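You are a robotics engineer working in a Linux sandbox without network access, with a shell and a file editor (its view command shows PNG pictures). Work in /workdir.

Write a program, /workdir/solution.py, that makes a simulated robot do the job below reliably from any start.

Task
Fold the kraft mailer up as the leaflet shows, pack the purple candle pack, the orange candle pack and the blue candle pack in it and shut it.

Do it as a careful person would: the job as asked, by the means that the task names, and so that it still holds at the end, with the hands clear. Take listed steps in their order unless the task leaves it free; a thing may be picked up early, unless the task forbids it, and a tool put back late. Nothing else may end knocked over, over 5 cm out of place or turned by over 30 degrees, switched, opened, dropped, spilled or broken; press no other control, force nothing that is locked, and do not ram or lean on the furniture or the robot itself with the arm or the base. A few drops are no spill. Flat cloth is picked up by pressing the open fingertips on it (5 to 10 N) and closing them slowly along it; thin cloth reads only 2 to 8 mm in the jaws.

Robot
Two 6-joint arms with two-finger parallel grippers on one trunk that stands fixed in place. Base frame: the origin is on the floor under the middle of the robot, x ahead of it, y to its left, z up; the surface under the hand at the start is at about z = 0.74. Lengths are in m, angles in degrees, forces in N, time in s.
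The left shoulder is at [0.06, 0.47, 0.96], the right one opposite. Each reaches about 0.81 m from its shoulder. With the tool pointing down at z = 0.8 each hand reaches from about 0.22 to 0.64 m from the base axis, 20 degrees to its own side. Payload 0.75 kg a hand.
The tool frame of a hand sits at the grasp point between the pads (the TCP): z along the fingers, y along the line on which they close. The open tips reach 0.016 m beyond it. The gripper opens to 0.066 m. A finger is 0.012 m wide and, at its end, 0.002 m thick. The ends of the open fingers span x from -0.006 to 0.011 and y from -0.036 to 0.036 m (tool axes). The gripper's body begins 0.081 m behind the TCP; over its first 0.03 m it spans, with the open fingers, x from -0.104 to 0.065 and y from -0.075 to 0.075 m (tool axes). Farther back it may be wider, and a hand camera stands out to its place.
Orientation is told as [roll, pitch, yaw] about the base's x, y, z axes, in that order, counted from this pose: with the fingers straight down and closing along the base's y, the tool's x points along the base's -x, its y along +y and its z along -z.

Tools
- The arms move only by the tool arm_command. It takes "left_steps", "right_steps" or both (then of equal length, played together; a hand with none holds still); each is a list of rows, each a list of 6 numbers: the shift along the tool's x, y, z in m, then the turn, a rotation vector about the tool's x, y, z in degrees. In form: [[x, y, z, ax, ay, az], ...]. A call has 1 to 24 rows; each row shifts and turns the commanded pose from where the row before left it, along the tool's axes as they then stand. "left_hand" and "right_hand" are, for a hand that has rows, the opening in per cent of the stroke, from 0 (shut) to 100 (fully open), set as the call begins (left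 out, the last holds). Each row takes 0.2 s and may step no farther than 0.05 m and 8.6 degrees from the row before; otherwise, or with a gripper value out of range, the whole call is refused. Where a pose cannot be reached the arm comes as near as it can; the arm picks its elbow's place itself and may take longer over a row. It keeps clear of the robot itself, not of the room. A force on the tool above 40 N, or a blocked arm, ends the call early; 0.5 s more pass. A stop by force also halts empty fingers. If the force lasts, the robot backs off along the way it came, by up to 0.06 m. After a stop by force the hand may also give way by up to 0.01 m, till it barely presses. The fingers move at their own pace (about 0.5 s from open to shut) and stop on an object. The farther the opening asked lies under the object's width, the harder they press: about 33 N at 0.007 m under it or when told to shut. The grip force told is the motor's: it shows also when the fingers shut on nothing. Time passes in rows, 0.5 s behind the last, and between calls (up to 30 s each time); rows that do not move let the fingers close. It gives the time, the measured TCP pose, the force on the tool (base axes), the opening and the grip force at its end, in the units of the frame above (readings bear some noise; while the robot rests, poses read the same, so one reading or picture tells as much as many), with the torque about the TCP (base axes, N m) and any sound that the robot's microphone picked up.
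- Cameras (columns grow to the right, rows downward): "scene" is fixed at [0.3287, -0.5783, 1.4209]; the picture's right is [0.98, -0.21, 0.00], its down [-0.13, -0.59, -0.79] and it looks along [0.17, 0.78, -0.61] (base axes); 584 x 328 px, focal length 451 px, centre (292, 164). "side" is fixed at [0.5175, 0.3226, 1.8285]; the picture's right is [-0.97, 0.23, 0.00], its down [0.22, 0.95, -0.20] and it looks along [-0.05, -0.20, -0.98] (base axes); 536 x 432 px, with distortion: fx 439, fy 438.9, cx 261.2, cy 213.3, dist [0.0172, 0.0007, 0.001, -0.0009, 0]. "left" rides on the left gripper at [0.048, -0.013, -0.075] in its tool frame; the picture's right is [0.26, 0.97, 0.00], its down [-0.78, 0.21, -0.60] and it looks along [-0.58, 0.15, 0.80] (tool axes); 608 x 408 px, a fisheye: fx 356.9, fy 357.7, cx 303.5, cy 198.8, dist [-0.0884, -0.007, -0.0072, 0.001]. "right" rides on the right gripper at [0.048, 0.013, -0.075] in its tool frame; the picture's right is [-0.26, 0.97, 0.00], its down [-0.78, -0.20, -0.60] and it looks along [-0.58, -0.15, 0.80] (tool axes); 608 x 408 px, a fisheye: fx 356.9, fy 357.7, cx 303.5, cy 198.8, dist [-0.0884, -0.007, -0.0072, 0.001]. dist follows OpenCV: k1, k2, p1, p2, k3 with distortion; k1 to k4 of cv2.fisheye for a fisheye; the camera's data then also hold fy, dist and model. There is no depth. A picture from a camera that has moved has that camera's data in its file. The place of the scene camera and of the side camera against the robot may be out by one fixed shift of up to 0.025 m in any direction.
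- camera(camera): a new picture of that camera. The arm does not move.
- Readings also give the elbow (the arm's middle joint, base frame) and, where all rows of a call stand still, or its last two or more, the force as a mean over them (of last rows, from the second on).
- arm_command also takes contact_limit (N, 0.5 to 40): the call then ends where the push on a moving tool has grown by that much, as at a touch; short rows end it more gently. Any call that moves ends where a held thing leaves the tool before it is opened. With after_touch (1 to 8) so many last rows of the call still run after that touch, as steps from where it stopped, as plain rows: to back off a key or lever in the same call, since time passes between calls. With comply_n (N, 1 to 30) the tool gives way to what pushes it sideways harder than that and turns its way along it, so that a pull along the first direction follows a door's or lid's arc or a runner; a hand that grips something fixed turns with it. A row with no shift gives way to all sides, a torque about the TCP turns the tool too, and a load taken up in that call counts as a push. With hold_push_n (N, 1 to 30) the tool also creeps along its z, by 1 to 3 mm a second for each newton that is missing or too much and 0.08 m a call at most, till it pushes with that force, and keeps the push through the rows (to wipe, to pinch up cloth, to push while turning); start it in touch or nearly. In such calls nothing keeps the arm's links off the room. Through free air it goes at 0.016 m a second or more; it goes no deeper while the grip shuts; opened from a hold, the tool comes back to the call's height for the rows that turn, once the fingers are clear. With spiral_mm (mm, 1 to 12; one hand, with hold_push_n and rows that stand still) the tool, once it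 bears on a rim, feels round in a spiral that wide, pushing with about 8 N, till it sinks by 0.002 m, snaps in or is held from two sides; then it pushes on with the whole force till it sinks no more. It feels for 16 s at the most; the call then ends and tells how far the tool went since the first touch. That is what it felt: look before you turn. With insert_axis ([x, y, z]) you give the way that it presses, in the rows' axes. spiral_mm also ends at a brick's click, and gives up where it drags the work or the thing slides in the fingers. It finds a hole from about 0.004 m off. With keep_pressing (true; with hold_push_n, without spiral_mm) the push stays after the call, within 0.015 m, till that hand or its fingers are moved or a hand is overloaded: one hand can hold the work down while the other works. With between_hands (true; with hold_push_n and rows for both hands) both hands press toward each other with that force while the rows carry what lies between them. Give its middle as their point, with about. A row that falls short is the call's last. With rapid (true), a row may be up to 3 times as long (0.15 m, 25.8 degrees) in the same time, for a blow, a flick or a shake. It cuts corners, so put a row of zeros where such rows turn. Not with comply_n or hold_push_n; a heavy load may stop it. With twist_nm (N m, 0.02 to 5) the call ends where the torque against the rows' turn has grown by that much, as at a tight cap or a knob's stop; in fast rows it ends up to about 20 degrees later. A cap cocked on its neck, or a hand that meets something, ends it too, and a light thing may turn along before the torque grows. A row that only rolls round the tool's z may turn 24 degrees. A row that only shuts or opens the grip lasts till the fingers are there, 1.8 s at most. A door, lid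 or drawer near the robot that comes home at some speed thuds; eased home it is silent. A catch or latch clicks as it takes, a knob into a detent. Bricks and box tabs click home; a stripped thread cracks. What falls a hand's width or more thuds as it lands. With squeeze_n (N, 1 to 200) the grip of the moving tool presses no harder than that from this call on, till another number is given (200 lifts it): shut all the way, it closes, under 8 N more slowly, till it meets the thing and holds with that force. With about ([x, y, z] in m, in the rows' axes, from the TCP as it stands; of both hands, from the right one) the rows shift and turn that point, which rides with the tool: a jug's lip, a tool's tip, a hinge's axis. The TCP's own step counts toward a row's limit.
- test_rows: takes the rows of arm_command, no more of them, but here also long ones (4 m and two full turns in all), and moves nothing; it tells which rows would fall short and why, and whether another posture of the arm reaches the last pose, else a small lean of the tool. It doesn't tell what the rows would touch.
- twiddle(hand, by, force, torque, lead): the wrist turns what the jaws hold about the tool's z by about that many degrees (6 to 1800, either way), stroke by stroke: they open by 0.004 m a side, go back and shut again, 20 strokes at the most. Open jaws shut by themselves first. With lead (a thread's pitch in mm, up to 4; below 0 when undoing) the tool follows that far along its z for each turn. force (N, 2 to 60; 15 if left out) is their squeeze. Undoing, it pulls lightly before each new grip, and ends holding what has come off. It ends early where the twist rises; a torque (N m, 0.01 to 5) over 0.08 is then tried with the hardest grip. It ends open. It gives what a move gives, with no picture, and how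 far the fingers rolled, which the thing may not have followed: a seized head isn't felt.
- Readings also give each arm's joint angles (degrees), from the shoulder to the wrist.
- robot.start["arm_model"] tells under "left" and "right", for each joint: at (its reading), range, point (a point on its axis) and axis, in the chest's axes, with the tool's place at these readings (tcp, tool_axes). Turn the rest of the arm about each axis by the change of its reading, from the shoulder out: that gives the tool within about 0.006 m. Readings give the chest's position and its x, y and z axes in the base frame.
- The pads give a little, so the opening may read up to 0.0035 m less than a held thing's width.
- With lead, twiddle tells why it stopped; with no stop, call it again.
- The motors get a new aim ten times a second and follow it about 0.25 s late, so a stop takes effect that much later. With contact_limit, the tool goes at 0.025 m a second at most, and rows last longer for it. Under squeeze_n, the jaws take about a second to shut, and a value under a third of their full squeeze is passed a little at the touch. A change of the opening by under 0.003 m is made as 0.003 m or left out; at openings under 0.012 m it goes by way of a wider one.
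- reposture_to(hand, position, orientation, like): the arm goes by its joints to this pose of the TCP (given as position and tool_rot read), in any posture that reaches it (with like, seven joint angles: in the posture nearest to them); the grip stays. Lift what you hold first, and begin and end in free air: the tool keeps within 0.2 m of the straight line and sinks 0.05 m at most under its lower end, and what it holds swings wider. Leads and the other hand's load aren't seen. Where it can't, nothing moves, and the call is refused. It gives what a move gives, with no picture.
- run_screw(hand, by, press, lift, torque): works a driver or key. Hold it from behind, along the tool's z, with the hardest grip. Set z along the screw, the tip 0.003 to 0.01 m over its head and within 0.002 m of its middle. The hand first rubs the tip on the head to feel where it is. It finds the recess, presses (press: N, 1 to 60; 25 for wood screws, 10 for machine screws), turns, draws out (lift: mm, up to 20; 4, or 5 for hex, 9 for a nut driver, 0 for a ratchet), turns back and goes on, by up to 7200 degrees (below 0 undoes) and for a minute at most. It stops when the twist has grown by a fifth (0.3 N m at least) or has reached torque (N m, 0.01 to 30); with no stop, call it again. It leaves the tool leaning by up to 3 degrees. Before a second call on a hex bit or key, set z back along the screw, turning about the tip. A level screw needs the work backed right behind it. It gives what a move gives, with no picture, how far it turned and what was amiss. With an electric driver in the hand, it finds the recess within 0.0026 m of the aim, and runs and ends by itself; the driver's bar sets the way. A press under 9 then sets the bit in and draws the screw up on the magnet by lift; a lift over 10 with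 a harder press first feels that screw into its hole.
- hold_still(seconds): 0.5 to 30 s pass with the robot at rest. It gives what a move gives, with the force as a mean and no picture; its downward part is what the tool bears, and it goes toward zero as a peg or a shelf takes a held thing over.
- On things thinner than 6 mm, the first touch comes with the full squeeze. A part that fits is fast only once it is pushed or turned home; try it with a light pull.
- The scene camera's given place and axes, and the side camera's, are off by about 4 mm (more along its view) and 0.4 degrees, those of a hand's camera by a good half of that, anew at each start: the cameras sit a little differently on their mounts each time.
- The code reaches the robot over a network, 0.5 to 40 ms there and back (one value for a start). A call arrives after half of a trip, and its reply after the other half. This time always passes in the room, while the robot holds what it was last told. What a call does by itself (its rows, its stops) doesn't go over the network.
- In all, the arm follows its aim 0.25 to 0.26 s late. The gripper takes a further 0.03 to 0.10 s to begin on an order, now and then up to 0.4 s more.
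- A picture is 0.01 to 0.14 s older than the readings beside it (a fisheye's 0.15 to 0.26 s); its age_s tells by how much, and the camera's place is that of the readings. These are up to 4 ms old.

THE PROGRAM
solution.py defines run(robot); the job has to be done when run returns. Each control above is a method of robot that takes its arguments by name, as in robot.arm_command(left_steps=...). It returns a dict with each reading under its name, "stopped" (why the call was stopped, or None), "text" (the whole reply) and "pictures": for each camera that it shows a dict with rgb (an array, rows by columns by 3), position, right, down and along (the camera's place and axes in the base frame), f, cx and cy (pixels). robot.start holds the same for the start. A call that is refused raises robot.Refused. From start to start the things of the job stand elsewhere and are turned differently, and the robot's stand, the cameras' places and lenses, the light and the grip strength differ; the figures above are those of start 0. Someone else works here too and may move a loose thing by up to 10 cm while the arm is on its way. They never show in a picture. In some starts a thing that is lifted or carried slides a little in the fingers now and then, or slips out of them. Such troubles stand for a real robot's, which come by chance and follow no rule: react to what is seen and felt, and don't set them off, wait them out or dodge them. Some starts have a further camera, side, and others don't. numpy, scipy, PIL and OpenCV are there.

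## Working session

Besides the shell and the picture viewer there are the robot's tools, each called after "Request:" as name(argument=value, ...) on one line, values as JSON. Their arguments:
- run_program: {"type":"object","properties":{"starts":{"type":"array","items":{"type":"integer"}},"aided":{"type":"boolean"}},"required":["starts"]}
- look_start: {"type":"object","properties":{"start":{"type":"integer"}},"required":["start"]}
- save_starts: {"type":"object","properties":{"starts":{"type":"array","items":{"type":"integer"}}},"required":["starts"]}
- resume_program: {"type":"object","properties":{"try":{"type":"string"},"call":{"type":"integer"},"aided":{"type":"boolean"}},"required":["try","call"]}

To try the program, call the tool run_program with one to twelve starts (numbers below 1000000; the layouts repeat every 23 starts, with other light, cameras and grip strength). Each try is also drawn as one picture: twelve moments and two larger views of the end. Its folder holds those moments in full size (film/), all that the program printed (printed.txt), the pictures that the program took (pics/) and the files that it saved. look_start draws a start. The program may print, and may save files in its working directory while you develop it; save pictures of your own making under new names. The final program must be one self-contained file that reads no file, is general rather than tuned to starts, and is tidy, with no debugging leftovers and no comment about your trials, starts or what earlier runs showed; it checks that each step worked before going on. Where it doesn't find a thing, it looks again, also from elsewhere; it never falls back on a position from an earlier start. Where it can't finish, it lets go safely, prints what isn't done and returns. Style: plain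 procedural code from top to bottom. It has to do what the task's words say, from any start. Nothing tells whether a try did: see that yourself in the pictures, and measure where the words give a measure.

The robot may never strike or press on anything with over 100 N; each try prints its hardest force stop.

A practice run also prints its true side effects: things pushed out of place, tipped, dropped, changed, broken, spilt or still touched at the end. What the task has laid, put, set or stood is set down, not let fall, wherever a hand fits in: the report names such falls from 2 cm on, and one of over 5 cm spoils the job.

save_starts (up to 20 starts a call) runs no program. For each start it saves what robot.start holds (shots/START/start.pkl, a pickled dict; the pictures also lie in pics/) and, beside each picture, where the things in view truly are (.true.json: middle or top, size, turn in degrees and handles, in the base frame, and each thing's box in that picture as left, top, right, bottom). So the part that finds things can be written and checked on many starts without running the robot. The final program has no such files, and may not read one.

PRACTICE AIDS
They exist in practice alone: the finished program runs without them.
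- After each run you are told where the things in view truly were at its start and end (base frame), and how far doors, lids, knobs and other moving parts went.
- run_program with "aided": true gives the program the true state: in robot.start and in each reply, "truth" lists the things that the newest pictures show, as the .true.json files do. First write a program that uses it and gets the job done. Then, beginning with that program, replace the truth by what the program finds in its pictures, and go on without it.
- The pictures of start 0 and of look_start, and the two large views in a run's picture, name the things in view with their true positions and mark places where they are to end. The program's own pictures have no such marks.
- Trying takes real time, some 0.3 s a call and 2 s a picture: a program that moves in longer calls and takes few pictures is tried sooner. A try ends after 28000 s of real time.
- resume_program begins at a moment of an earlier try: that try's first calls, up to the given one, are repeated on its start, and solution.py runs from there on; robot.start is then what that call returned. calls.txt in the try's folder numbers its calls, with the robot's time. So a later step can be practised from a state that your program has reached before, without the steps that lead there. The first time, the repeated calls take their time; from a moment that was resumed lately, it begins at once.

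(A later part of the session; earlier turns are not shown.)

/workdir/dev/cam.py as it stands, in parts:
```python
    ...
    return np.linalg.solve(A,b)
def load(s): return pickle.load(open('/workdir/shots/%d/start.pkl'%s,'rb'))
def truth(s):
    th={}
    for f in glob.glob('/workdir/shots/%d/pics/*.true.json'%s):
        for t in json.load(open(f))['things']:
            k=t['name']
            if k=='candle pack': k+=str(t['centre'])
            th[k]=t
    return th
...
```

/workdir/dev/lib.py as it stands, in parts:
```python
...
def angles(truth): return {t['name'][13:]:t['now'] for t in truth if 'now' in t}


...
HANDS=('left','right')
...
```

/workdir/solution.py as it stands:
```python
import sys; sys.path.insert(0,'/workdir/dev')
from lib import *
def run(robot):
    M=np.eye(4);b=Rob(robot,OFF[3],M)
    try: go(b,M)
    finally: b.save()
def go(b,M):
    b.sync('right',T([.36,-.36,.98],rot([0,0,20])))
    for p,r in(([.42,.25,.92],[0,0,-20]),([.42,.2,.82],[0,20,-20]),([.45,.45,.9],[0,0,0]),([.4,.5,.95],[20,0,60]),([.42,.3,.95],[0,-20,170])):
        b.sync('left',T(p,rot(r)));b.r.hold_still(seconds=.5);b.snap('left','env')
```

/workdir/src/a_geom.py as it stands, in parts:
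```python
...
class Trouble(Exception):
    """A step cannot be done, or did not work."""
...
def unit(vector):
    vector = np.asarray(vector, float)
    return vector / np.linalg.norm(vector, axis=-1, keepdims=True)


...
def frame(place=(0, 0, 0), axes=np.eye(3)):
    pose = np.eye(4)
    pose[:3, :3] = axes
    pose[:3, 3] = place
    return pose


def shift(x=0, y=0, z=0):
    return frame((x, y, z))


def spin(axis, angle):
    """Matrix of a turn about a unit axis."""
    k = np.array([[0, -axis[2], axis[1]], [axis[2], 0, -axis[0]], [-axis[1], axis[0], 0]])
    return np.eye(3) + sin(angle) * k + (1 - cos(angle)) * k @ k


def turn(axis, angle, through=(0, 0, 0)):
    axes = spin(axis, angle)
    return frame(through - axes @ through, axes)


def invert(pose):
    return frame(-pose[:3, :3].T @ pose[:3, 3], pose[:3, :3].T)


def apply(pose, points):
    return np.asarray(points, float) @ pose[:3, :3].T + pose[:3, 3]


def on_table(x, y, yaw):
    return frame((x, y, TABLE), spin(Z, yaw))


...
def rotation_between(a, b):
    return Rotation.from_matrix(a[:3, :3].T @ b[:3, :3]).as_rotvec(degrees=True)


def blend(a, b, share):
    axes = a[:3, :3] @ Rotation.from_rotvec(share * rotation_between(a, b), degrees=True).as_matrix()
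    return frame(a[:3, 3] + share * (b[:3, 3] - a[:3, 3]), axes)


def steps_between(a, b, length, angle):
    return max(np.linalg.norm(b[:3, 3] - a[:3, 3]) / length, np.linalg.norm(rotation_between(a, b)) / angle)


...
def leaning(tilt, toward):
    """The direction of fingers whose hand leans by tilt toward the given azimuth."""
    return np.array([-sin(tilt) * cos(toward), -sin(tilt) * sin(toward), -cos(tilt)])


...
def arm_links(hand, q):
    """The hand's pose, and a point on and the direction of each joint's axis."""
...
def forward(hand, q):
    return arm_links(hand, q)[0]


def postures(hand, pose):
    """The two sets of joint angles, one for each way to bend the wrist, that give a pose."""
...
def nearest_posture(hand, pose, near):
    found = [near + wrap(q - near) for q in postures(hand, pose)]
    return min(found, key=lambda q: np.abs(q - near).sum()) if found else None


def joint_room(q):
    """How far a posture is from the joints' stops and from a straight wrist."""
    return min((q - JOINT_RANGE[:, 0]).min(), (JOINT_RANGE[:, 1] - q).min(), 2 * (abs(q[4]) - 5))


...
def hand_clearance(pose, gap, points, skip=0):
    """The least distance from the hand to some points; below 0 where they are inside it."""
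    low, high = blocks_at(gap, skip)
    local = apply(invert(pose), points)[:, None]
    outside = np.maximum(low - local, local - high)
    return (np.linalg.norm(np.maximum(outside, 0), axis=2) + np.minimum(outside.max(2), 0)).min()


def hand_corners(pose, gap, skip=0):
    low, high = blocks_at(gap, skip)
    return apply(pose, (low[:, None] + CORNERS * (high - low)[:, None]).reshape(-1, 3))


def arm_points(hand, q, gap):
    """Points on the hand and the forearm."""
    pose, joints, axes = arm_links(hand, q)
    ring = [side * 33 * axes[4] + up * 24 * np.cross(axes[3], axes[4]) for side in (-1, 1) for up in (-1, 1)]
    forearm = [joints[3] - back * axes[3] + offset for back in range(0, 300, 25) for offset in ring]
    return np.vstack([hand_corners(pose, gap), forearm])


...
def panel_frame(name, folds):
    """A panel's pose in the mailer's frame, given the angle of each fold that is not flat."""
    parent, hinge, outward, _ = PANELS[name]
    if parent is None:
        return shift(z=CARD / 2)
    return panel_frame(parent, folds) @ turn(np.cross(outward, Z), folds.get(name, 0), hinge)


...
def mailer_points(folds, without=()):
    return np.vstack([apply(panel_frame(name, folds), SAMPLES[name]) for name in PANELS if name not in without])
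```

```bash
cd /workdir/src && cat > b_motion.py <<'EOF'


# ---------------------------------------------------------------- moving the arms
# The joints are soft, rub, and are read with an offset.  Each command therefore leads the wanted
# angles by what friction, weight and the wanted push take up.

STIFFNESS = np.array([110, 230, 230, 50, 100, 13.0])  # N m per radian
HALF_TURN = turn(Z, 180)

job = SimpleNamespace()
arms = {hand: SimpleNamespace() for hand in HANDS}


def begin(robot):
    job.robot, job.reading = robot, robot.start
    job.box, job.folds, job.obstacles = None, {}, []
    for hand, arm in arms.items():
        arm.offset, arm.push, arm.load = np.zeros(6), np.zeros(3), None
        restart(hand)


def restart(hand):
    """Takes the place where the hand is for the place where it was told to be."""
    arm = arms[hand]
    arm.told, arm.goal, arm.lead = pose_read(hand), joints(hand), np.zeros(6)


def pose_read(hand):
    axes = Rotation.from_euler("xyz", job.reading[hand + "_tool_rot"], degrees=True).as_matrix() @ DOWN
    return frame(1000 * np.array(job.reading[hand + "_position"]), axes) @ frame(TIP)


def joints(hand):
    """The true joint angles."""
    read = np.array(job.reading[hand + "_joint angles"])[[0, 1, 3, 4, 5, 6]] * JOINT_SIGN[hand]
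    if abs(read[4]) > 10:
        read = nearest_posture(hand, pose_read(hand), read)
    return read + arms[hand].offset


def pose_of(hand):
    return forward(hand, joints(hand))


def goal_of(hand):
    return forward(hand, arms[hand].goal)


def gap_of(hand):
    return 1000 * job.reading[hand + "_finger_gap"]


def friction_band(hand, q):
    """The leads at which each joint begins to move backward and forward."""
    pose, points, axes = arm_links(hand, q)
    masses = [(0.8, 0.3 * points[1] + 0.7 * points[2], 2), (0.7, (points[2] + points[3]) / 2, 4),
              (0.3, points[3] + 40 * pose[:3, 2], 5), (0.6, points[3] + 110 * pose[:3, 2] - 15 * pose[:3, 0], 6)]
    load = np.zeros(6)
    for mass, place, borne_by in masses:
        load[:borne_by] += -9.81e-3 * mass * (np.cross(place - points, Z) * axes).sum(1)[:borne_by]
    middle = np.array([0, -0.53, 0.40, -0.05, 0.06, 0]) + np.array([0, -0.119, -0.225, -0.66, -0.51, 0.86]) * load
    width = np.array([0.23, -0.06, 0.25, 0.05, 0.03, 0.34]) + np.array([0, 0.097, 0.036, 0.35, 0.21, -1]) * abs(load)
    return middle - np.maximum(width, 0), middle + np.maximum(width, 0)


def command_for(hand, q):
    """The pose to ask for so that the joints come to q."""
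    arm = arms[hand]
    arm.lead = np.clip(arm.lead + 4 * (q - arm.goal), *friction_band(hand, q))
    arm.goal = q
    pose, points, axes = arm_links(hand, q)
    torque = np.cross(axes, pose[:3, 3] - points) @ arm.push / 1000
    return forward(hand, q - arm.offset + arm.lead + np.degrees(torque / STIFFNESS))


def rows_between(a, b, count):
    a, b = a @ frame(-TIP), b @ frame(-TIP)
    turning = list(rotation_between(a, b) / count)
    return [[float(value) for value in list(blend(a, b, i / count)[:3, :3].T @ (b[:3, 3] - a[:3, 3]) / count / 1000) + turning]
            for i in range(count)]


def call(**arguments):
    job.reading = job.robot.arm_command(**arguments)
    if job.reading["stopped"]:
        for hand in HANDS:
            arms[hand].push = np.zeros(3)
            restart(hand)
        raise Trouble("the arm was stopped: " + job.reading["stopped"])


def drive(paths, gaps=None, squeeze=None):
    """Plays lists of joint angles, one list for each hand that moves, and sets openings."""
    rows = {hand: [] for hand in paths}
    for step in zip(*paths.values()):
        asked = {hand: command_for(hand, q) for hand, q in zip(paths, step)}
        count = int(max(steps_between(arms[hand].told, asked[hand], 46, 8.4) for hand in paths)) + 1
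        for hand in paths:
            rows[hand] += rows_between(arms[hand].told, asked[hand], count)
            arms[hand].told = asked[hand]
    options = {hand + "_hand": float(np.clip(100 * gap / OPEN, 0, 100)) for hand, gap in (gaps or {}).items()}
    if squeeze:
        options["squeeze_n"] = squeeze
    count = len(next(iter(rows.values())))
    for first in range(0, count, 24):
        call(**{hand + "_steps": rows[hand][first:first + 24] for hand in rows}, **options)


def grip(hand, gap, squeeze=200):
    call(**{hand + "_steps": [[0] * 6] * 3, hand + "_hand": float(np.clip(100 * gap / OPEN, 0, 100))}, squeeze_n=squeeze)
    return gap_of(hand)


def trace(hand, q, poses, pace=25.0):
    """Joint angles that lead from q along straight lines through the poses; None where the arm can't."""
    path = []
    for target in poses:
        start, share = forward(hand, q), 0.0
        stride = 1 / max(1, np.ceil(steps_between(start, target, pace, min(8, pace / 3.5))))
        while share < 1 - 1e-6:
            for part in (1, 0.5, 0.25, 0.1):
                ahead = min(1, share + part * stride)
                found = nearest_posture(hand, blend(start, target, ahead), q)
                if found is None:
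                    return None
                if np.abs(found - q).max() < 14:
                    break
            q, share = found, ahead
            path.append(q)
    return path


def move(hand, poses, pace=25.0, gap=None, squeeze=None):
    """Straight moves through one or more poses, by pace mm in each fifth of a second."""
    path = trace(hand, arms[hand].goal, np.reshape(poses, (-1, 4, 4)), pace)
    if path is None or min(joint_room(q) for q in path) < 0:
        raise Trouble(f"the {hand} arm cannot follow a move")
    drive({hand: path}, None if gap is None else {hand: gap}, squeeze)


def press(hand, force):
    """Pushes with a force (N) from where the hand is."""
    arms[hand].push = np.asarray(force, float)
    drive({hand: [arms[hand].goal] * 2})


def settle(hand, within=0.8):
    """Takes out what friction has left between the hand and its goal."""
    arm = arms[hand]
    for _ in range(3):
        miss = arm.goal - joints(hand)
        if np.linalg.norm(goal_of(hand)[:3, 3] - pose_of(hand)[:3, 3]) < within:
            return
        low, high = friction_band(hand, arm.goal)
        edge = 0.1 * (high - low)
        moved = np.where(miss > 0, np.maximum(arm.lead + miss, high - edge), np.minimum(arm.lead + miss, low + edge))
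        arm.lead = np.where(np.abs(miss) < 0.05, arm.lead, moved)
        asked = forward(hand, arm.goal - arm.offset + arm.lead)
        rows, arm.told = rows_between(arm.told, asked, 2), asked
        call(**{hand + "_steps": rows})


# ---------------------------------------------------------------- finding a way

def other(hand):
    return HANDS[hand == "left"]


def room_around(hand, q, gap, points):
    """The least distance of the hand and forearm from the table, the robot's stand, the other arm and the points."""
    pose = forward(hand, q)
    own = arm_points(hand, q, gap)
    if arms[hand].load is not None:
        own = np.vstack([own, apply(pose, arms[hand].load)])
    partner = other(hand)
    theirs = arm_points(partner, arms[partner].goal, gap_of(partner))
    near = np.vstack([points.data, theirs])
    near = near[np.linalg.norm(near - apply(pose, (0, 0, -100)), axis=1) < 190]
    return min(own[:, 2].min() - TABLE, np.maximum(own[:, 0] - 195, own[:, 2] - 835).min(),
               points.query(own)[0].min(), cKDTree(theirs).query(own)[0].min() - 15,
               hand_clearance(pose, gap, near) if len(near) else 100)


def surroundings():
    points = [np.array([[2000.0, 0, 0]])] + job.obstacles
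    if job.box is not None:
        points.append(apply(job.box, mailer_points(job.folds)))
    return cKDTree(np.vstack(points))


def joint_line(hand, a, b):
    count = max(1, int(np.ceil(np.abs(b - a).max() / 8)), int(np.ceil(steps_between(forward(hand, a), forward(hand, b), 36, 8))))
    return list(np.linspace(a, b, count + 1)[1:])


def way_points(hand, q):
    """Postures from which to leave or reach q: itself, then ever farther up and back."""
    pose = forward(hand, q)
    home = unit((SHOULDER[hand] - pose[:3, 3]) * (1, 1, 0))
    found = [q]
    for distance in (50, 100, 160, 230):
        for direction in (Z, -pose[:3, 2], unit(Z + home)):
            higher = nearest_posture(hand, frame(distance * direction) @ pose, q)
            if higher is not None and joint_room(higher) > 0 and np.abs(higher - q).max() < 100:
                found.append(higher)
    return found


def find_way(hand, target, gap):
    """Postures by which the arm gets to the target without touching anything."""
    start, points = arms[hand].goal, surroundings()
    ends = [room_around(hand, q, gap, points) for q in (start, target)]

    def free(a, b, wanted):
        line = joint_line(hand, a, b)
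        return all(room_around(hand, line[i], gap, points) > wanted for i in np.argsort(np.abs(np.linspace(-1, 1, len(line)))))

    for margin in (25, 12, 5):
        outs = [q for q in way_points(hand, start) if q is start or free(start, q, min(margin, ends[0] - 2))]
        ins = [q for q in way_points(hand, target) if q is target or free(target, q, min(margin, ends[1] - 2))]
        pairs = [(a, b) for a in outs for b in ins]
        pairs.sort(key=lambda pair: np.abs(np.diff([start, *pair, target], axis=0))[:, :3].sum())
        for a, b in pairs:
            if free(a, b, min([margin] + [room - 2 for room, q, end in zip(ends, (a, b), (start, target)) if q is end])):
                return [q for q in (a, b) if q is not start and q is not target] + [target]
    raise Trouble(f"the {hand} arm finds no free way")


def travel(hand, target, gap):
    """Takes the hand through free air to a posture."""
    arm = arms[hand]
    arm.push = np.zeros(3)
    gaps = None if arm.load is not None else {hand: gap}
    path = []
    for q in find_way(hand, target, max(gap, gap_of(hand))):
        last = path[-1] if path else arm.goal
        if last[4] * q[4] > 0:
            path += joint_line(hand, last, q)
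            continue
        drive({hand: path or [arm.goal]}, gaps)
        path = []
        read = q - arm.offset
        tool = forward(hand, read) @ frame(-TIP)
        job.reading = job.robot.reposture_to(
            hand=hand, position=(tool[:3, 3] / 1000).tolist(), like=np.insert(read * JOINT_SIGN[hand], 2, 0).tolist(),
            orientation=Rotation.from_matrix(tool[:3, :3] @ DOWN).as_euler("xyz", degrees=True).tolist())
        arm.told, arm.goal, arm.lead = forward(hand, read), joints(hand), q - joints(hand)
    drive({hand: path or [target]}, gaps)


def best_posture(hand, poses, flips=(False, True)):
    """For a row of poses: the room that the joints have, the first posture, and the hand's half turn if any."""
    best = (-np.inf, -np.inf, None, None)
    for flip in flips:
        roll = HALF_TURN if flip else np.eye(4)
        for q in postures(hand, poses[0] @ roll):
            path = trace(hand, q, [pose @ roll for pose in poses], 40)
            if path is None:
                continue
            room = min(joint_room(p) for p in path)
            for p in path[::2]:
                points = arm_points(hand, p, 0)
                room = min(room, np.maximum(points[:, 0] - 195, points[:, 2] - 835).min(),
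                           hand_corners(forward(hand, p), 0, 60)[:, 2].min() - TABLE)
            score = min(room, 12) - np.abs(q - arms[hand].goal).max() / 40
            if room > 0 and score > best[0]:
                best = (score, room, q, roll)
    return best[1:]


def reach(hand, poses, gap, flips=(False, True)):
    """Brings the hand to the first pose, such that it can go on through the others.  Returns its half turn."""
    room, q, roll = best_posture(hand, poses, flips)
    if q is None:
        raise Trouble(f"the {hand} arm cannot reach")
    travel(hand, q, gap)
    return roll
EOF
cat > /workdir/dev/dbg.py <<'EOF'
# development aids, appended to the sources
import pickle,time,sys,traceback
np.set_printoptions(precision=1,suppress=True,linewidth=200)
OFF={3:{'left':[-0.5,-0.1,0.1,0.2,-1.4,0.3],'right':[0.6,0.3,-0.2,-2.2,0.9,-1.1]},22:{'left':[-1.3,.8,-.5,4.5,.6,.7],'right':[1.4,.1,-.3,-2.2,-1.7,.3]},12:{'left':[-.2,-.2,.2,-1.3,-2.3,-2],'right':[-1.1,-.1,-.1,3.2,-.1,2.1]}}
D=SimpleNamespace(n=0,log=[],out=None,t0=time.time())
def P(*a):
    if D.out is None: D.out=open('out.txt','w')
    print('#%d t%.0f'%(D.n,job.reading['clock']),*a,file=D.out,flush=True)
class Counted:
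    def __init__(s,r): s.r=r;s.start=r.start;s.Refused=r.Refused
    def __getattr__(s,k):
        def f(**kw):
            r=getattr(s.r,k)(**kw);D.n+=1
            if k!='camera':
                e=[l for l in r['text'].split('\n') if l and not l.startswith(('left','right','chest','clock','truth','stops so'))]
                if e or r['stopped']: P('  !!',k,r['stopped'],e)
            return r
        return f
def short(k): return {'left':'L','right':'R'}.get(k.split()[0],'')+''.join(w[:2] for w in k.split() if w not in SIDES)
def tname(n):
    n=n[13:].replace('outer wall','outer').replace('inner wall','inner').replace('wall top','top').replace(' wall','').replace('lid wing','wing').replace('tuck flap','tuck')
    return n
def snap(cam,tag='',use=True):
    r=job.robot.camera(camera=cam);tr=r.get('truth') or []
    D.log.append(dict(tag=tag,cam=cam,pic=r['pictures'][cam],truth=tr,q={h:joints(h) for h in HANDS},gap={h:gap_of(h) for h in HANDS},off={h:arms[h].offset.copy() for h in HANDS},box=job.box,folds=dict(job.folds)))
    m=[t for t in tr if t['name']=='kraft mailer'];f={tname(t['name']):t['now'] for t in tr if 'now' in t and t['name'].startswith('kraft')}
    P('[%d]'%(len(D.log)-1),tag,cam,m and (m[0]['centre'],m[0]['yaw'],m[0]['tilt']),{short(k):round(v) for k,v in f.items() if abs(v)>.5})
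    if use:
        if m: job.box=on_table(1000*m[0]['centre'][0],1000*m[0]['centre'][1],m[0]['yaw'])
        job.folds.update(f)
    return r
def say(tag,h,finger=0):
    Mi=invert(job.box);g=gap_of(h);a=apply(Mi@pose_of(h),(0,finger*g/2,0));d=apply(Mi@goal_of(h),(0,finger*g/2,0))
    P(tag,h[0],'at',a,'err',a-d,'F',Mi[:3,:3]@job.reading[h+'_contact_force'],'gap %.1f'%g,'q',joints(h).round().astype(int))
def mark(name):
    st=dict(n=D.n,job={k:v for k,v in vars(job).items() if k not in('robot','reading')},arms={h:vars(arms[h]) for h in HANDS},reading={k:v for k,v in job.reading.items() if k not in('pictures','truth')})
    pickle.dump(st,open('mark_%s.pkl'%name,'wb'));P('MARK',name)
def resume(robot,path):
    st=pickle.load(open('/workdir/runs/'+path,'rb'));job.robot=Counted(robot);job.reading=st['reading'];vars(job).update(st['job']);D.n=st['n']
    for h in HANDS: vars(arms[h]).update(st['arms'][h])
def fresh(robot,s):
    begin(Counted(robot))
    for h in HANDS: arms[h].offset=np.array(OFF[s][h],float);restart(h)
    tr=robot.start['truth'];m=[t for t in tr if t['name']=='kraft mailer'][0];job.box=on_table(1000*m['centre'][0],1000*m['centre'][1],m['yaw'])
    r=[t for t in tr if t['name']=='order rack']
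    if r: job.obstacles=[apply(on_table(1000*r[0]['centre'][0],1000*r[0]['centre'][1],r[0]['yaw']),[(x,y,z) for x in range(-60,61,15) for y in range(-100,101,20) for z in(10,35,60,85)])]
def guarded(f):
    try: f()
    except Exception: P(traceback.format_exc())
    finally: pickle.dump(dict(log=D.log),open('log.pkl','wb'));P('real %.0f'%(time.time()-D.t0))
EOF
cat > /workdir/dev/mk.sh <<'EOF'
#!/bin/bash
# mk.sh experiment.py : sources + aids + experiment -> solution.py
cd /workdir; cat src/[a-y]_*.py dev/dbg.py $1 > solution.py; python3 -c "import solution"
EOF
chmod +x /workdir/dev/mk.sh; cd /workdir; python3 - <<'EOF'
import sys;sys.path.insert(0,'/workdir/dev')
from cam import *
t=truth(3)
for k,v in t.items(): print(k,{a:b for a,b in v.items() if a not in('name','box')})
EOF
cat runs/019_start3/calls.txt | head -20
```

```text
kraft mailer {'centre': [0.362, 0.038, 0.741], 'size': [0.206, 0.108, 0.003], 'yaw': -51.0, 'tilt': 0, 'foot_top_z': [0.74, 0.743]}
candle pack[0.321, -0.263, 0.787] {'centre': [0.321, -0.263, 0.787], 'size': [0.08, 0.075, 0.017], 'yaw': -179.0, 'tilt': 90, 'foot_top_z': [0.749, 0.824]}
kraft mailer inside {'top': [0.365, 0.041, 0.743], 'size': [0.162, 0.081], 'yaw': -51.0}
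candle pack[0.322, -0.327, 0.787] {'centre': [0.322, -0.327, 0.787], 'size': [0.08, 0.075, 0.017], 'yaw': -179.0, 'tilt': 90, 'foot_top_z': [0.749, 0.824]}
candle pack[0.324, -0.391, 0.787] {'centre': [0.324, -0.391, 0.787], 'size': [0.08, 0.075, 0.017], 'yaw': -179.0, 'tilt': 90, 'foot_top_z': [0.749, 0.824]}
kraft mailer front wall {'centre': [0.295, -0.016, 0.741], 'moves': 'turns', 'axis': [-0.63, 0.78, 0.0], 'pivot': [0.32, 0.004, 0.741], 'now': 0.0, 'shut_open': [90.0, 0.0]}
order rack {'centre': [0.322, -0.327, 0.756], 'size': [0.12, 0.2, 0.033], 'yaw': -179.0, 'tilt': 0, 'foot_top_z': [0.74, 0.773]}
kraft mailer left front ear {'centre': [0.218, 0.08, 0.741], 'handles': [[0.21, 0.097, 0.741]], 'moves': 'turns', 'axis': [0.78, 0.63, 0.0], 'pivot': [0.232, 0.06, 0.741], 'now': -0.0, 'shut_open': [90.0, 0.0]}
kraft mailer right front ear {'centre': [0.374, -0.112, 0.741], 'handles': [[0.389, -0.123, 0.741]], 'moves': 'turns', 'axis': [-0.78, -0.63, 0.0], 'pivot': [0.358, -0.094, 0.741], 'now': -0.0, 'shut_open': [90.0, 0.0]}
kraft mailer left outer wall {'centre': [0.277, 0.144, 0.741], 'moves': 'turns', 'axis': [0.78, 0.63, 0.0], 'pivot': [0.297, 0.118, 0.741], 'now': -0.0, 'shut_open': [90.0, 0.0]}
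red t-shirt {'centre': [0.67, -0.457, 0.767], 'corners': [[0.546, -0.514, 0.757], [0.68, -0.562, 0.745], [0.756, -0.392, 0.757], [0.556, -0.378, 0.747]], 'top_z': 0.802, 'own_corners': [[0.644, -0.534, 0.745], [0.567, -0.38, 0.745], [0.695, -0.393, 0.745], [0.683, -0.478, 0.745]], 'lies_open': 0.19, 'neck': [0.697, -0.39, 0.746]}
kraft mailer right outer wall {'centre': [0.448, -0.067, 0.741], 'moves': 'turns', 'axis': [-0.78, -0.63, 0.0], 'pivot': [0.428, -0.042, 0.741], 'now': -0.0, 'shut_open': [90.0, 0.0]}
kraft mailer back wall {'centre': [0.43, 0.093, 0.741], 'moves': 'turns', 'axis': [0.63, -0.78, 0.0], 'pivot': [0.404, 0.072, 0.741], 'now': -0.0, 'shut_open': [90.0, 0.0]}
kraft mailer left wall top {'centre': [0.254, 0.171, 0.741], 'moves': 'turns', 'axis': [0.78, 0.63, 0.0], 'pivot': [0.256, 0.169, 0.741], 'now': -0.0, 'shut_open': [90.0, 0.0]}
plastic tray {'centre': [0.65, -0.47, 0.758], 'size': [0.205, 0.3, 0.036], 'yaw': -90.0, 'tilt': 0, 'foot_top_z': [0.74, 0.776]}
kraft mailer left back ear {'centre': [0.35, 0.188, 0.741], 'handles': [[0.336, 0.199, 0.741]], 'moves': 'turns', 'axis': [0.78, 0.63, 0.0], 'pivot': [0.367, 0.171, 0.741], 'now': 0.0, 'shut_open': [90.0, 0.0]}
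1 2.2 s reposture_to
2 3.6 s reposture_to
3 4.7 s arm_command
4 6.0 s arm_command
5 6.8 s arm_command
6 12.7 s arm_command
7 13.8 s arm_command
8 15.1 s arm_command
9 15.1 s camera
10 17.0 s arm_command
11 17.0 s camera
12 18.9 s arm_command
13 18.9 s camera
14 20.7 s arm_command
15 20.8 s camera
16 23.1 s arm_command
17 23.1 s camera
18 24.1 s arm_command
19 24.1 s camera
20 24.1 s camera
```

```bash
cd /workdir && cat > dev/e1.py <<'EOF'

def edge_pose(inner, outward, gap, angle):
    return job.box @ turn(np.cross(outward, Z), angle, inner) @ aim(inner + outward * gap / 2, -Z, outward)

def lift_edge(hand, edge, outward, spare=4, force=18, squeeze=5, top=56):
    inner = np.array(edge, float) - (OPEN - spare) * outward + CARD * Z
    roll = reach(hand, [edge_pose(inner + 40 * Z, outward, OPEN, -2)] + [edge_pose(inner, outward, OPEN, a) for a in (-2, 30, top)], OPEN)
    fb = -1 if roll[1, 1] > 0 else 1
    move(hand, edge_pose(inner + 8 * Z, outward, OPEN, -2) @ roll, 15);settle(hand);say('hover',hand,fb);snap(hand,'hover')
    move(hand, edge_pose(inner - Z, outward, OPEN, -2) @ roll, 6)
    press(hand, -force * Z);say('press',hand,fb)
    grip(hand, 0, squeeze); gap = grip(hand, 0, squeeze);say('squeeze',hand,fb)
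    inner = apply(invert(job.box) @ pose_of(hand) @ roll, (0, -gap / 2, 0)) * (1, 1, 0) + CARD * Z
    for a, pace in ((6, 7), (15, 10), (35, 12), (top, 12)):
        move(hand, edge_pose(inner, outward, gap, a) @ roll, pace);say('rot%d'%a,hand,fb)
        if a in(15,top): snap(hand,'rot%d'%a,False)
    grip(hand, OPEN)
    arms[hand].push = np.zeros(3)
    move(hand, [edge_pose(inner + 3 * Z, outward, OPEN, top) @ roll, edge_pose(inner + 50 * Z - 30 * outward, outward, OPEN, top - 10) @ roll], 15)
    snap(hand,'free')

def pin(hand, x, y, toward, tilt=35, force=16):
    poses = [job.box @ aim((x, y, z), leaning(tilt, toward), spin(Z, toward) @ Y) for z in (40, CARD - 1)]
    roll = reach(hand, poses, 0)
    move(hand, poses[1] @ roll, 10)
    press(hand, -force * Z);say('pin',hand)

def run(robot):
    fresh(robot,3);guarded(go)
def go():
    h='right'
    travel('left',postures('left',aim((360,360,930),-Z,Y))[0],OPEN)
    lift_edge(h,(INNER_EDGE,0,0),X)
    mark('a')
    lift_edge('left',(0,-109.5,0),-Y)
    mark('b')
    lift_edge('left',(-149,184,0),-X)
    snap('scene')
EOF
dev/mk.sh dev/e1.py
```

```text
(no output)
```

Request:
run_program(starts=[3], aided=true)

```text
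start 3: the program ran to its end; ended at 4 s after 1 calls; force stops 0; side effects: none; picture: runs/021_start3/film.png
truly, at the start (base frame, m): kraft mailer middle [0.362, 0.038, 0.741], turned -51.0 degrees; candle pack middle [0.321, -0.263, 0.787], turned -179.0 degrees; kraft mailer inside top [0.365, 0.041, 0.743], turned -51.0 degrees; candle pack middle [0.322, -0.327, 0.787], turned -179.0 degrees; candle pack middle [0.324, -0.391, 0.787], turned -179.0 degrees; kraft mailer front wall middle [0.295, -0.016, 0.741], turned to 0.0 degrees (shut 90.0, open 0.0); order rack middle [0.322, -0.327, 0.756], turned -179.0 degrees; kraft mailer left front ear middle [0.218, 0.08, 0.741], turned to -0.0 degrees (shut 90.0, open 0.0); kraft mailer right front ear middle [0.374, -0.112, 0.741], turned to -0.0 degrees (shut 90.0, open 0.0); kraft mailer left outer wall middle [0.277, 0.144, 0.741], turned to -0.0 degrees (shut 90.0, open 0.0); red t-shirt middle [0.67, -0.457, 0.767], its own corners (two of the hem, then the upper outer ends) [[0.644, -0.534, 0.745], [0.567, -0.38, 0.745], [0.695, -0.393, 0.745], [0.683, -0.478, 0.745]], the middle of its top edge [0.697, -0.39, 0.746], 19% lying open; kraft mailer right outer wall middle [0.448, -0.067, 0.741], turned to -0.0 degrees (shut 90.0, open 0.0); kraft mailer back wall middle [0.43, 0.093, 0.741], turned to -0.0 degrees (shut 90.0, open 0.0); kraft mailer left wall top middle [0.254, 0.171, 0.741], turned to -0.0 degrees (shut 90.0, open 0.0); plastic tray middle [0.65, -0.47, 0.758], turned -90.0 degrees; kraft mailer left back ear middle [0.35, 0.188, 0.741], turned to 0.0 degrees (shut 90.0, open 0.0)
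truly, at the end (base frame, m): kraft mailer middle [0.362, 0.038, 0.741], turned -51.0 degrees; candle pack middle [0.321, -0.263, 0.787], turned -179.0 degrees; kraft mailer inside top [0.365, 0.041, 0.743], turned -51.0 degrees; candle pack middle [0.322, -0.327, 0.787], turned -179.0 degrees; candle pack middle [0.324, -0.391, 0.787], turned -179.0 degrees; kraft mailer left lid wing middle [0.422, 0.236, 0.741], turned to 0.0 degrees (shut 90.0, open 0.0); order rack middle [0.322, -0.327, 0.756], turned -179.0 degrees; kraft mailer left back ear middle [0.35, 0.188, 0.741], turned to 0.0 degrees (shut 90.0, open 0.0); kraft mailer left inner wall middle [0.232, 0.199, 0.741], turned to 0.0 degrees (shut 90.0, open 0.0); kraft mailer left wall top middle [0.254, 0.171, 0.741], turned to -0.0 degrees (shut 90.0, open 0.0); red t-shirt middle [0.67, -0.457, 0.767], its own corners (two of the hem, then the upper outer ends) [[0.644, -0.534, 0.745], [0.567, -0.38, 0.745], [0.695, -0.393, 0.745], [0.683, -0.478, 0.745]], the middle of its top edge [0.697, -0.39, 0.746], 19% lying open; plastic tray middle [0.65, -0.47, 0.758], turned -90.0 degrees; kraft mailer left outer wall middle [0.277, 0.144, 0.741], turned to -0.0 degrees (shut 90.0, open 0.0); kraft mailer lid middle [0.495, 0.146, 0.741], turned to -0.0 degrees (shut 90.0, open 0.0); kraft mailer tuck flap middle [0.558, 0.198, 0.741], turned to -0.0 degrees (shut 90.0, open 0.0); kraft mailer back wall middle [0.43, 0.093, 0.741], turned to -0.0 degrees (shut 90.0, open 0.0)
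truly, parts that move: kraft mailer front wall turns from 90 (shut) to 0 (open) degrees: 0 at the start, 0 to 0 on the way, 0 at the end; kraft mailer left front ear turns from 90 (shut) to 0 (open) degrees: -0 at the start, -0 to -0 on the way, -0 at the end; kraft mailer right front ear turns from 90 (shut) to 0 (open) degrees: -0 at the start, -0 to -0 on the way, -0 at the end; kraft mailer left outer wall turns from 90 (shut) to 0 (open) degrees: -0 at the start, -0 to -0 on the way, -0 at the end; kraft mailer right outer wall turns from 90 (shut) to 0 (open) degrees: -0 at the start, -0 to -0 on the way, -0 at the end; kraft mailer back wall turns from 90 (shut) to 0 (open) degrees: -0 at the start, -0 to -0 on the way, -0 at the end; kraft mailer left wall top turns from 90 (shut) to 0 (open) degrees: -0 at the start, -0 to -0 on the way, -0 at the end; kraft mailer left back ear turns from 90 (shut) to 0 (open) degrees: 0 at the start, 0 to 0 on the way, 0 at the end
```

```bash
cd /workdir && cat $(ls -d runs/* | tail -1)/out.txt
```

```text
#1 t4 Traceback (most recent call last):
  File "solution.py", line 598, in guarded
    try: f()
         ~^^
  File "solution.py", line 633, in go
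    lift_edge(h,(INNER_EDGE,0,0),X)
    ~~~~~~~~~^^^^^^^^^^^^^^^^^^^^^^
  File "solution.py", line 607, in lift_edge
    roll = reach(hand, [edge_pose(inner + 40 * Z, outward, OPEN, -2)] + [edge_pose(inner, outward, OPEN, a) for a in (-2, 30, top)], OPEN)
  File "solution.py", line 548, in reach
    raise Trouble(f"the {hand} arm cannot reach")
<run_path>.Trouble: the right arm cannot reach

#1 t4 real 3
```

```bash
cd /workdir && cat dev/t5.py; cat runs/005_start3/solution.py; ls runs/005_start3 runs/005_start3/pics | head -40
```

```text
from vis import *
from scipy.optimize import least_squares
out=pickle.load(open('/tmp/res2.pkl','rb'))
def grav(h,q):
    M,J,pts,ax=fk(h,q,True)
    ms=[(0.8,pts[1]*.3+pts[2]*.7,2),(.7,(pts[2]+pts[3])/2,4),(.3,pts[3]+.04*M[:3,2],5),(.6,pts[3]+.11*M[:3,2]-.015*M[:3,0],6)]
    return np.array([sum(np.cross(p-pts[j],[0,0,-9.81*m])@ax[j] for m,p,k in ms if j<k) for j in range(6)])
for st in out:
    M=mailer(load(st)['truth']) if 0 else T(truth(st)['kraft mailer']['centre'][:2]+[.74],Rz(truth(st)['kraft mailer']['yaw']))
    for h in('left','right'):
        O=[o for o in out[st] if o[0]==h]
        G=[grav(h,o[1]) for o in O];L=[np.linalg.cholesky(np.linalg.inv(o[5]['cov']*.3+np.diag([.0004]*3+[.002]*3)**2)).T for o in O]
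        def f(x,mode,show=False):
            r=[];E=[]
            for o,g,l in zip(O,G,L):
                q=ik(h,o[2]);dq=x[:6].copy()
                if mode>=1: dq+=x[12:18]*g
                if mode>=2: dq+=x[18:24]*np.tanh(g/.05)
                if mode>=3: dq+=x[24:30]*np.sign(ik(h,o[6])-q)
                A=fk(h,q+dq);X=np.linalg.inv(o[2])@o[3]@T(x[6:9],rv(x[9:12]))
                D=np.linalg.inv(M@T([x[30],x[31],0],rv([0,0,x[32]]))@o[4])@A@X;d=np.r_[D[:3,3],Rot.from_matrix(D[:3,:3]).as_rotvec()];r.append(l@d)
                E.append((M@T([x[30],x[31],0],rv([0,0,x[32]]))@o[4]@np.linalg.inv(X))[:3,3]-A[:3,3])
            if show: return np.array(E)*1000
            return np.r_[np.concatenate(r),x[:6]/.03,x[6:9]/.003,x[9:12]/.005,x[12:18]/.02,x[18:30]/.01,x[30:32]/.0004,x[32]/.004]
        for mode in range(4):
            s=least_squares(f,np.zeros(33),args=(mode,),loss='soft_l1',x_scale=.01);x=s.x
            print(st,h,mode,round(s.cost),len(O),np.sqrt((f(x,mode,True)**2).mean(0)).round(1),'off',np.degrees(x[:6]).round(1),*((('cam',(x[6:9]*1000).round(1),np.degrees(x[9:12]).round(1)),) if mode==0 else ('',)),np.degrees(x[12:12+6*mode]).round(2).tolist())
import sys; sys.path.insert(0,'/workdir/dev')
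from lib import *
def run(robot):
    b=Bot(robot);M=mailer(robot.start['truth']);c=M[:3,3]
    rng=np.random.default_rng(1)
    park={'left':T([.3,.42,1.0],R0),'right':T([.3,-.42,1.0],R0)}
    b.move(left=park['left'],right=park['right'])
    b.snap('scene');b.snap('side')
    cam=np.array([-.58,0,.8])
    for h,sg in(('left',1),('right',-1)):
        n=0
        while n<24:
            R=Rz(rng.uniform(-180,180));R=R@Ry(rng.uniform(0,55))@R.T@Rz(rng.uniform(-180,180))@R0
            p=c+[rng.uniform(-.12,.2),rng.uniform(-.15,.2)*sg,rng.uniform(.05,.2)]
            A=T(p,R);q=ik(h,A)
            if not ok(q,15) or q[4]<np.radians(20) or abs(q[3])>np.radians(110): continue
            if p[0]<.27 or (p-.15*R[:,2])[0]<.2: continue
            d=R@cam;o=p+R@[.048,0,-.075]
            if d[2]>-.6: continue
            hit=o+d*(.74-o[2])/d[2];l=np.linalg.inv(M)@np.r_[hit,1]
            k=max(abs(abs(l[0])-.12)/.06,abs(l[1]-.04)/.12)
            if k>1: continue
            if h=='right' and p[1]<-.12 and p[2]<.88: continue
            P=jpath(h,b.cmd[h],A)
            if min(x[2,3] for x in P)<.785 or len(P)>30: continue
            b.move(**{h:P},step=.045)
            robot.hold_still(seconds=.5);b.last=robot.hold_still(seconds=.5)
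            b.snap(h);n+=1
        up=b.cmd[h].copy();up[2,3]=1.0
        b.move(**{h:up})
        b.move(**{h:jpath(h,b.cmd[h],park[h])},step=.045)
    b.save()
runs/005_start3:
calls.txt
film
film.png
log.pkl
pics
printed.txt
solution.py

runs/005_start3/pics:
000_left.json
000_left.png
000_right.json
000_right.png
000_scene.json
000_scene.png
000_side.json
000_side.png
002_scene.json
002_scene.png
003_side.json
003_side.png
008_left.json
008_left.png
013_left.json
013_left.png
018_left.json
018_left.png
023_left.json
023_left.png
028_left.json
028_left.png
033_left.json
033_left.png
038_left.json
038_left.png
043_left.json
043_left.png
048_left.json
048_left.png
```

```bash
cd /workdir && cat > dev/dry.py <<'EOF'
"""dry run of solution.py: kinematics only"""
import sys,os,pickle;sys.path.insert(0,'/workdir');os.makedirs('/tmp/dry',exist_ok=True);os.chdir('/tmp/dry')
import solution as S,numpy as np,time
from scipy.spatial.transform import Rotation as Rot
class Dry:
    Refused=Exception
    def __init__(s,st):
        s.start=pickle.load(open('/workdir/shots/%d/start.pkl'%st,'rb'));sys.path.insert(0,'/workdir/dev');import cam
        s.start['truth']=list(cam.truth(st).values());s.r={k:v for k,v in s.start.items() if k not in('pictures','truth')}
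    def reply(s,dt):
        r=dict(S.job.reading);r.pop('pictures',0);r['clock']=r['clock']+dt;r['stopped']=None;r['text']=''
        for h in S.HANDS:
            q=S.arms[h].goal-S.arms[h].offset if not hasattr(s,'like') or s.like[0]!=h else s.like[1];p=S.forward(h,q)@S.frame(-S.TIP)
            r[h+'_position']=p[:3,3]/1000;r[h+'_tool_rot']=Rot.from_matrix(p[:3,:3]@S.DOWN).as_euler('xyz',degrees=True);r[h+'_joint angles']=np.insert(q*S.JOINT_SIGN[h],2,0)
        s.__dict__.pop('like',0);return r
    def arm_command(s,**k):
        n=len(k.get('left_steps') or k.get('right_steps'));r=s.reply(.5+.2*n)
        for h in S.HANDS:
            if h+'_hand' in k: r[h+'_finger_gap']=k[h+'_hand']*.00066 if k[h+'_hand'] or k.get('squeeze_n',200)>10 else .06
            for row in k.get(h+'_steps',[]): assert np.linalg.norm(row[:3])<=.05 and np.linalg.norm(row[3:])<=8.6,row
        return r
    def reposture_to(s,hand,like,**k):
        s.like=(hand,np.array(like)[[0,1,3,4,5,6]]*S.JOINT_SIGN[hand]);S.P('reposture',hand);return s.reply(3)
    def hold_still(s,seconds): return s.reply(seconds)
    def camera(s,camera): return dict(pictures={camera:s.start['pictures'].get(camera)},truth=[])
S.D.dry=True
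S.run(Dry(int(sys.argv[1]) if len(sys.argv)>1 else 3));print(open('/tmp/dry/out.txt').read())
EOF
cat > dev/ops1.py <<'EOF'

def edge_pose(inner, outward, gap, angle):
    return job.box @ turn(np.cross(outward, Z), angle, inner) @ aim(inner + outward * gap / 2, -Z, outward)

def lift_edge(hand, edge, outward, spare=4, force=18, squeeze=5, top=56):
    inner = np.array(edge, float) - (OPEN - spare) * outward + CARD * Z
    roll = reach(hand, [edge_pose(inner + 40 * Z, outward, OPEN, -2)] + [edge_pose(inner, outward, OPEN, a) for a in (-2, 30, top)], OPEN)
    fb = -1 if roll[1, 1] > 0 else 1
    move(hand, edge_pose(inner + 8 * Z, outward, OPEN, -2) @ roll, 15);settle(hand);say('hover',hand,fb);snap(hand,'hover')
    move(hand, edge_pose(inner - Z, outward, OPEN, -2) @ roll, 6)
    press(hand, -force * Z);say('press',hand,fb)
    grip(hand, 0, squeeze); gap = grip(hand, 0, squeeze);say('squeeze',hand,fb)
    inner = apply(invert(job.box) @ pose_of(hand) @ roll, (0, -gap / 2, 0)) * (1, 1, 0) + CARD * Z
    for a, pace in ((6, 7), (15, 10), (35, 12), (top, 12)):
        move(hand, edge_pose(inner, outward, gap, a) @ roll, pace);say('rot%d'%a,hand,fb)
        if a in(15,top): snap(hand,'rot%d'%a,False)
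    grip(hand, OPEN)
    arms[hand].push = np.zeros(3)
    move(hand, [edge_pose(inner + 3 * Z, outward, OPEN, top) @ roll, edge_pose(inner + 50 * Z - 30 * outward, outward, OPEN, top - 10) @ roll], 15)
    snap(hand,'free')

def pin(hand, x, y, toward, tilt=35, force=16):
    poses = [job.box @ aim((x, y, z), leaning(tilt, toward), spin(Z, toward) @ Y) for z in (40, CARD - 1)]
    roll = reach(hand, poses, 0)
    move(hand, poses[1] @ roll, 10)
    press(hand, -force * Z);say('pin',hand)

def unpin(hand,up=40):
    arms[hand].push = np.zeros(3)
    move(hand, shift(z=up) @ goal_of(hand))

def drag(hand, spot, by):
    a = job.box @ aim((*spot, CARD - 1), -Z, X)
    b = shift(*by) @ a
    roll = reach(hand, [shift(z=30) @ a, a, b], OPEN)
    move(hand, a @ roll, 10); press(hand, -7 * Z); move(hand, b @ roll, 20); unpin(hand)
    job.box = shift(*by) @ job.box

def on_panel(name, folds, hold, box=None):
    return (job.box if box is None else box) @ panel_frame(name, {**job.folds, **folds}) @ hold
EOF
cat > dev/e2.py <<'EOF'

def run(robot):
    fresh(robot,3);guarded(go)
def go():
    h='left'
    travel('right',postures('right',aim((330,-250,930),-Z,Y))[0],OPEN)
    drag(h,(-50,0),(20,170));snap('scene','dragged')
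    lift_edge(h,(-149,184,0),-X)
    job.folds.setdefault('left wing',26);e=job.folds['left wing']
    mark('a')
    g=aim((-132,175,0),(sin(72),-cos(72),0),Z)
    at=on_panel('left wing',{},g);at=job.box@turn(Y,38-e,apply(invert(job.box),at[:3,3]))@invert(job.box)@at
    S=on_table(385,240,-90)
    poses=[at@shift(z=-40),at,on_panel('left wing',{'left wing':42},g),on_panel('left wing',{'left wing':42},g,S)]
    roll=reach(h,poses,26)
    move(h,at@roll,12);snap(h,'under');P(grip(h,0,25))
    move(h,[p@roll for p in poses[2:]],20);job.box=S;snap(h,'moved')
    grip(h,30);move(h,goal_of(h)@shift(z=-50));snap(h,'free');snap('scene')
    mark('b')
    lift_edge(h,(-INNER_EDGE,0,0),-X)
    mark('c')
    lift_edge('left',(0,-109.5,0),-Y)
    mark('d')
    snap('scene')
EOF
dev/mk.sh "dev/ops1.py dev/e2.py" && time python3 dev/dry.py | cut -c1-200
```

```text
#7 t9 [0] dragged scene [] {}
#9 t12 hover l at [-87. 184.  11.] err [-0. -0. -0.] F [ 0.1  0.7 -1.1] gap 66.0 q [ -7  28 111  -2  39 -44]
#10 t12 [1] hover left [] {}
#12 t13 press l at [-87. 184.   2.] err [-0. -0. -0.] F [ 0.1  0.7 -1.1] gap 66.0 q [ -7  30 111  -2  38 -44]
#14 t16 squeeze l at [-90.  184.    1.9] err [-0. -0. -0.] F [ 0.1  0.7 -1.1] gap 60.0 q [ -7  30 111  -2  38 -44]
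#15 t17 rot6 l at [-90. 184.   3.] err [0. 0. 0.] F [ 0.1  0.7 -1.1] gap 60.0 q [-10  32 106   5  47 -53]
#16 t18 rot15 l at [-90. 184.   3.] err [0. 0. 0.] F [ 0.1  0.7 -1.1] gap 60.0 q [-13  35  99  11  58 -58]
#17 t18 [2] rot15 left [] {}
#18 t20 rot35 l at [-90. 184.   3.] err [0. 0. 0.] F [ 0.1  0.7 -1.1] gap 60.0 q [-18  47  81  18  83 -64]
#19 t22 rot56 l at [-90. 184.   3.] err [ 0.  0. -0.] F [ 0.1  0.7 -1.1] gap 60.0 q [-22  63  58  26 109 -63]
#20 t22 [3] rot56 left [] {}
#23 t24 [4] free left [] {}
#23 t24 MARK a
#27 t34 [5] under left [] {}
#28 t35 0.0
#30 t37 [6] moved left [] {}
#33 t39 [7] free left [] {}
#34 t39 [8]  scene [] {}
#34 t39 MARK b
#37 t47 hover l at [-177.3   -0.    11. ] err [ 0.  0. -0.] F [-0.3  0.6 -1.1] gap 66.0 q [ -2  21 126  -4  33   1]
#38 t47 [9] hover left [] {}
#40 t49 press l at [-177.3    0.     2. ] err [0. 0. 0.] F [-0.3  0.6 -1.1] gap 66.0 q [ -2  23 126  -4  32   1]
#42 t51 squeeze l at [-180.3    0.     1.9] err [0. 0. 0.] F [-0.3  0.6 -1.1] gap 60.0 q [ -2  23 126  -4  32   1]
#43 t53 rot6 l at [-180.3    0.     3. ] err [-0. -0. -0.] F [-0.3  0.6 -1.1] gap 60.0 q [ -7  22 125  11  34 -16]
#44 t54 rot15 l at [-180.3    0.     3. ] err [0. 0. 0.] F [-0.3  0.6 -1.1] gap 60.0 q [-13  23 124  24  39 -32]
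#45 t54 [10] rot15 left [] {}
#46 t56 rot35 l at [-180.3    0.     3. ] err [0. 0. 0.] F [-0.3  0.6 -1.1] gap 60.0 q [-25  29 118  39  56 -54]
#47 t58 rot56 l at [-180.3    0.     3. ] err [0. 0. 0.] F [-0.3  0.6 -1.1] gap 60.0 q [-33  41 109  46  75 -64]
#48 t58 [11] rot56 left [] {}
#51 t60 [12] free left [] {}
#51 t60 MARK c
#53 t65 hover l at [  0.  -47.5  11. ] err [0. 0. 0.] F [-0.3  0.6 -1.1] gap 66.0 q [ -44   21  125    3   32 -136]
#54 t65 [13] hover left [] {}
#56 t66 press l at [ -0.  -47.5   2. ] err [-0. -0. -0.] F [-0.3  0.6 -1.1] gap 66.0 q [ -44   23  125    3   30 -136]
#58 t69 squeeze l at [ -0.  -50.5   1.9] err [-0. -0. -0.] F [-0.3  0.6 -1.1] gap 60.0 q [ -44   23  125    3   30 -136]
#59 t70 rot6 l at [ -0.  -50.5   3. ] err [-0. -0. -0.] F [-0.3  0.6 -1.1] gap 60.0 q [ -40   25  120   -6   40 -126]
#60 t71 rot15 l at [ -0.  -50.5   3. ] err [0. 0. 0.] F [-0.3  0.6 -1.1] gap 60.0 q [ -37   28  114  -12   51 -119]
#61 t71 [14] rot15 left [] {}
#62 t73 rot35 l at [ -0.  -50.5   3. ] err [-0. -0.  0.] F [-0.3  0.6 -1.1] gap 60.0 q [ -31   39   98  -18   75 -112]
#63 t75 rot56 l at [ -0.  -50.5   3. ] err [ 0. -0.  0.] F [-0.3  0.6 -1.1] gap 60.0 q [ -27   53   80  -23   99 -110]
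#64 t75 [15] rot56 left [] {}
#67 t78 [16] free left [] {}
#67 t78 MARK d
#68 t78 [17]  scene [] {}
#68 t78 real 4

real	0m4.916s
user	0m4.983s
sys	0m0.105s
```

Request:
run_program(starts=[3], aided=true)

```text
start 3: the program ran to its end; ended at 10 s after 7 calls; force stops 0; side effects: none; picture: runs/022_start3/film.png
truly, at the start (base frame, m): kraft mailer middle [0.362, 0.038, 0.741], turned -51.0 degrees; candle pack middle [0.321, -0.263, 0.787], turned -179.0 degrees; kraft mailer inside top [0.365, 0.041, 0.743], turned -51.0 degrees; candle pack middle [0.322, -0.327, 0.787], turned -179.0 degrees; candle pack middle [0.324, -0.391, 0.787], turned -179.0 degrees; kraft mailer front wall middle [0.295, -0.016, 0.741], turned to 0.0 degrees (shut 90.0, open 0.0); order rack middle [0.322, -0.327, 0.756], turned -179.0 degrees; kraft mailer left front ear middle [0.218, 0.08, 0.741], turned to -0.0 degrees (shut 90.0, open 0.0); kraft mailer right front ear middle [0.374, -0.112, 0.741], turned to -0.0 degrees (shut 90.0, open 0.0); kraft mailer left outer wall middle [0.277, 0.144, 0.741], turned to -0.0 degrees (shut 90.0, open 0.0); red t-shirt middle [0.67, -0.457, 0.767], its own corners (two of the hem, then the upper outer ends) [[0.644, -0.534, 0.745], [0.567, -0.38, 0.745], [0.695, -0.393, 0.745], [0.683, -0.478, 0.745]], the middle of its top edge [0.697, -0.39, 0.746], 19% lying open; kraft mailer right outer wall middle [0.448, -0.067, 0.741], turned to -0.0 degrees (shut 90.0, open 0.0); kraft mailer back wall middle [0.43, 0.093, 0.741], turned to -0.0 degrees (shut 90.0, open 0.0); kraft mailer left wall top middle [0.254, 0.171, 0.741], turned to -0.0 degrees (shut 90.0, open 0.0); plastic tray middle [0.65, -0.47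, 0.758], turned -90.0 degrees; kraft mailer left back ear middle [0.35, 0.188, 0.741], turned to 0.0 degrees (shut 90.0, open 0.0)
truly, at the end (base frame, m): kraft mailer middle [0.362, 0.038, 0.742], turned -51.0 degrees; candle pack middle [0.321, -0.263, 0.787], turned -179.0 degrees; kraft mailer inside top [0.365, 0.041, 0.743], turned -51.0 degrees; candle pack middle [0.322, -0.327, 0.787], turned -179.0 degrees; candle pack middle [0.324, -0.391, 0.787], turned -179.0 degrees; kraft mailer left back ear middle [0.35, 0.188, 0.742], turned to 0.0 degrees (shut 90.0, open 0.0); kraft mailer left lid wing middle [0.422, 0.236, 0.742], turned to 0.0 degrees (shut 90.0, open 0.0); kraft mailer left wall top middle [0.254, 0.172, 0.742], turned to -0.0 degrees (shut 90.0, open 0.0); kraft mailer left outer wall middle [0.277, 0.144, 0.742], turned to 0.0 degrees (shut 90.0, open 0.0); kraft mailer left inner wall middle [0.232, 0.199, 0.742], turned to -0.0 degrees (shut 90.0, open 0.0); kraft mailer back wall middle [0.43, 0.093, 0.742], turned to 0.0 degrees (shut 90.0, open 0.0); kraft mailer lid middle [0.495, 0.147, 0.742], turned to -0.0 degrees (shut 90.0, open 0.0); order rack middle [0.322, -0.327, 0.756], turned -179.0 degrees; kraft mailer left front ear middle [0.218, 0.081, 0.742], turned to 0.0 degrees (shut 90.0, open 0.0); kraft mailer tuck flap middle [0.558, 0.198, 0.741], turned to 0.0 degrees (shut 90.0, open 0.0); kraft mailer right front ear middle [0.374, -0.111, 0.742], turned to 0.0 degrees (shut 90.0, open 0.0)
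truly, parts that move: kraft mailer front wall turns from 90 (shut) to 0 (open) degrees: 0 at the start, 0 to 0 on the way, 0 at the end; kraft mailer left front ear turns from 90 (shut) to 0 (open) degrees: -0 at the start, -0 to -0 on the way, 0 at the end; kraft mailer right front ear turns from 90 (shut) to 0 (open) degrees: -0 at the start, -0 to -0 on the way, 0 at the end; kraft mailer left outer wall turns from 90 (shut) to 0 (open) degrees: -0 at the start, -0 to -0 on the way, 0 at the end; kraft mailer right outer wall turns from 90 (shut) to 0 (open) degrees: -0 at the start, -0 to -0 on the way, -0 at the end; kraft mailer back wall turns from 90 (shut) to 0 (open) degrees: -0 at the start, -0 to -0 on the way, 0 at the end; kraft mailer left wall top turns from 90 (shut) to 0 (open) degrees: -0 at the start, -0 to -0 on the way, -0 at the end; kraft mailer left back ear turns from 90 (shut) to 0 (open) degrees: 0 at the start, 0 to 0 on the way, 0 at the end
```

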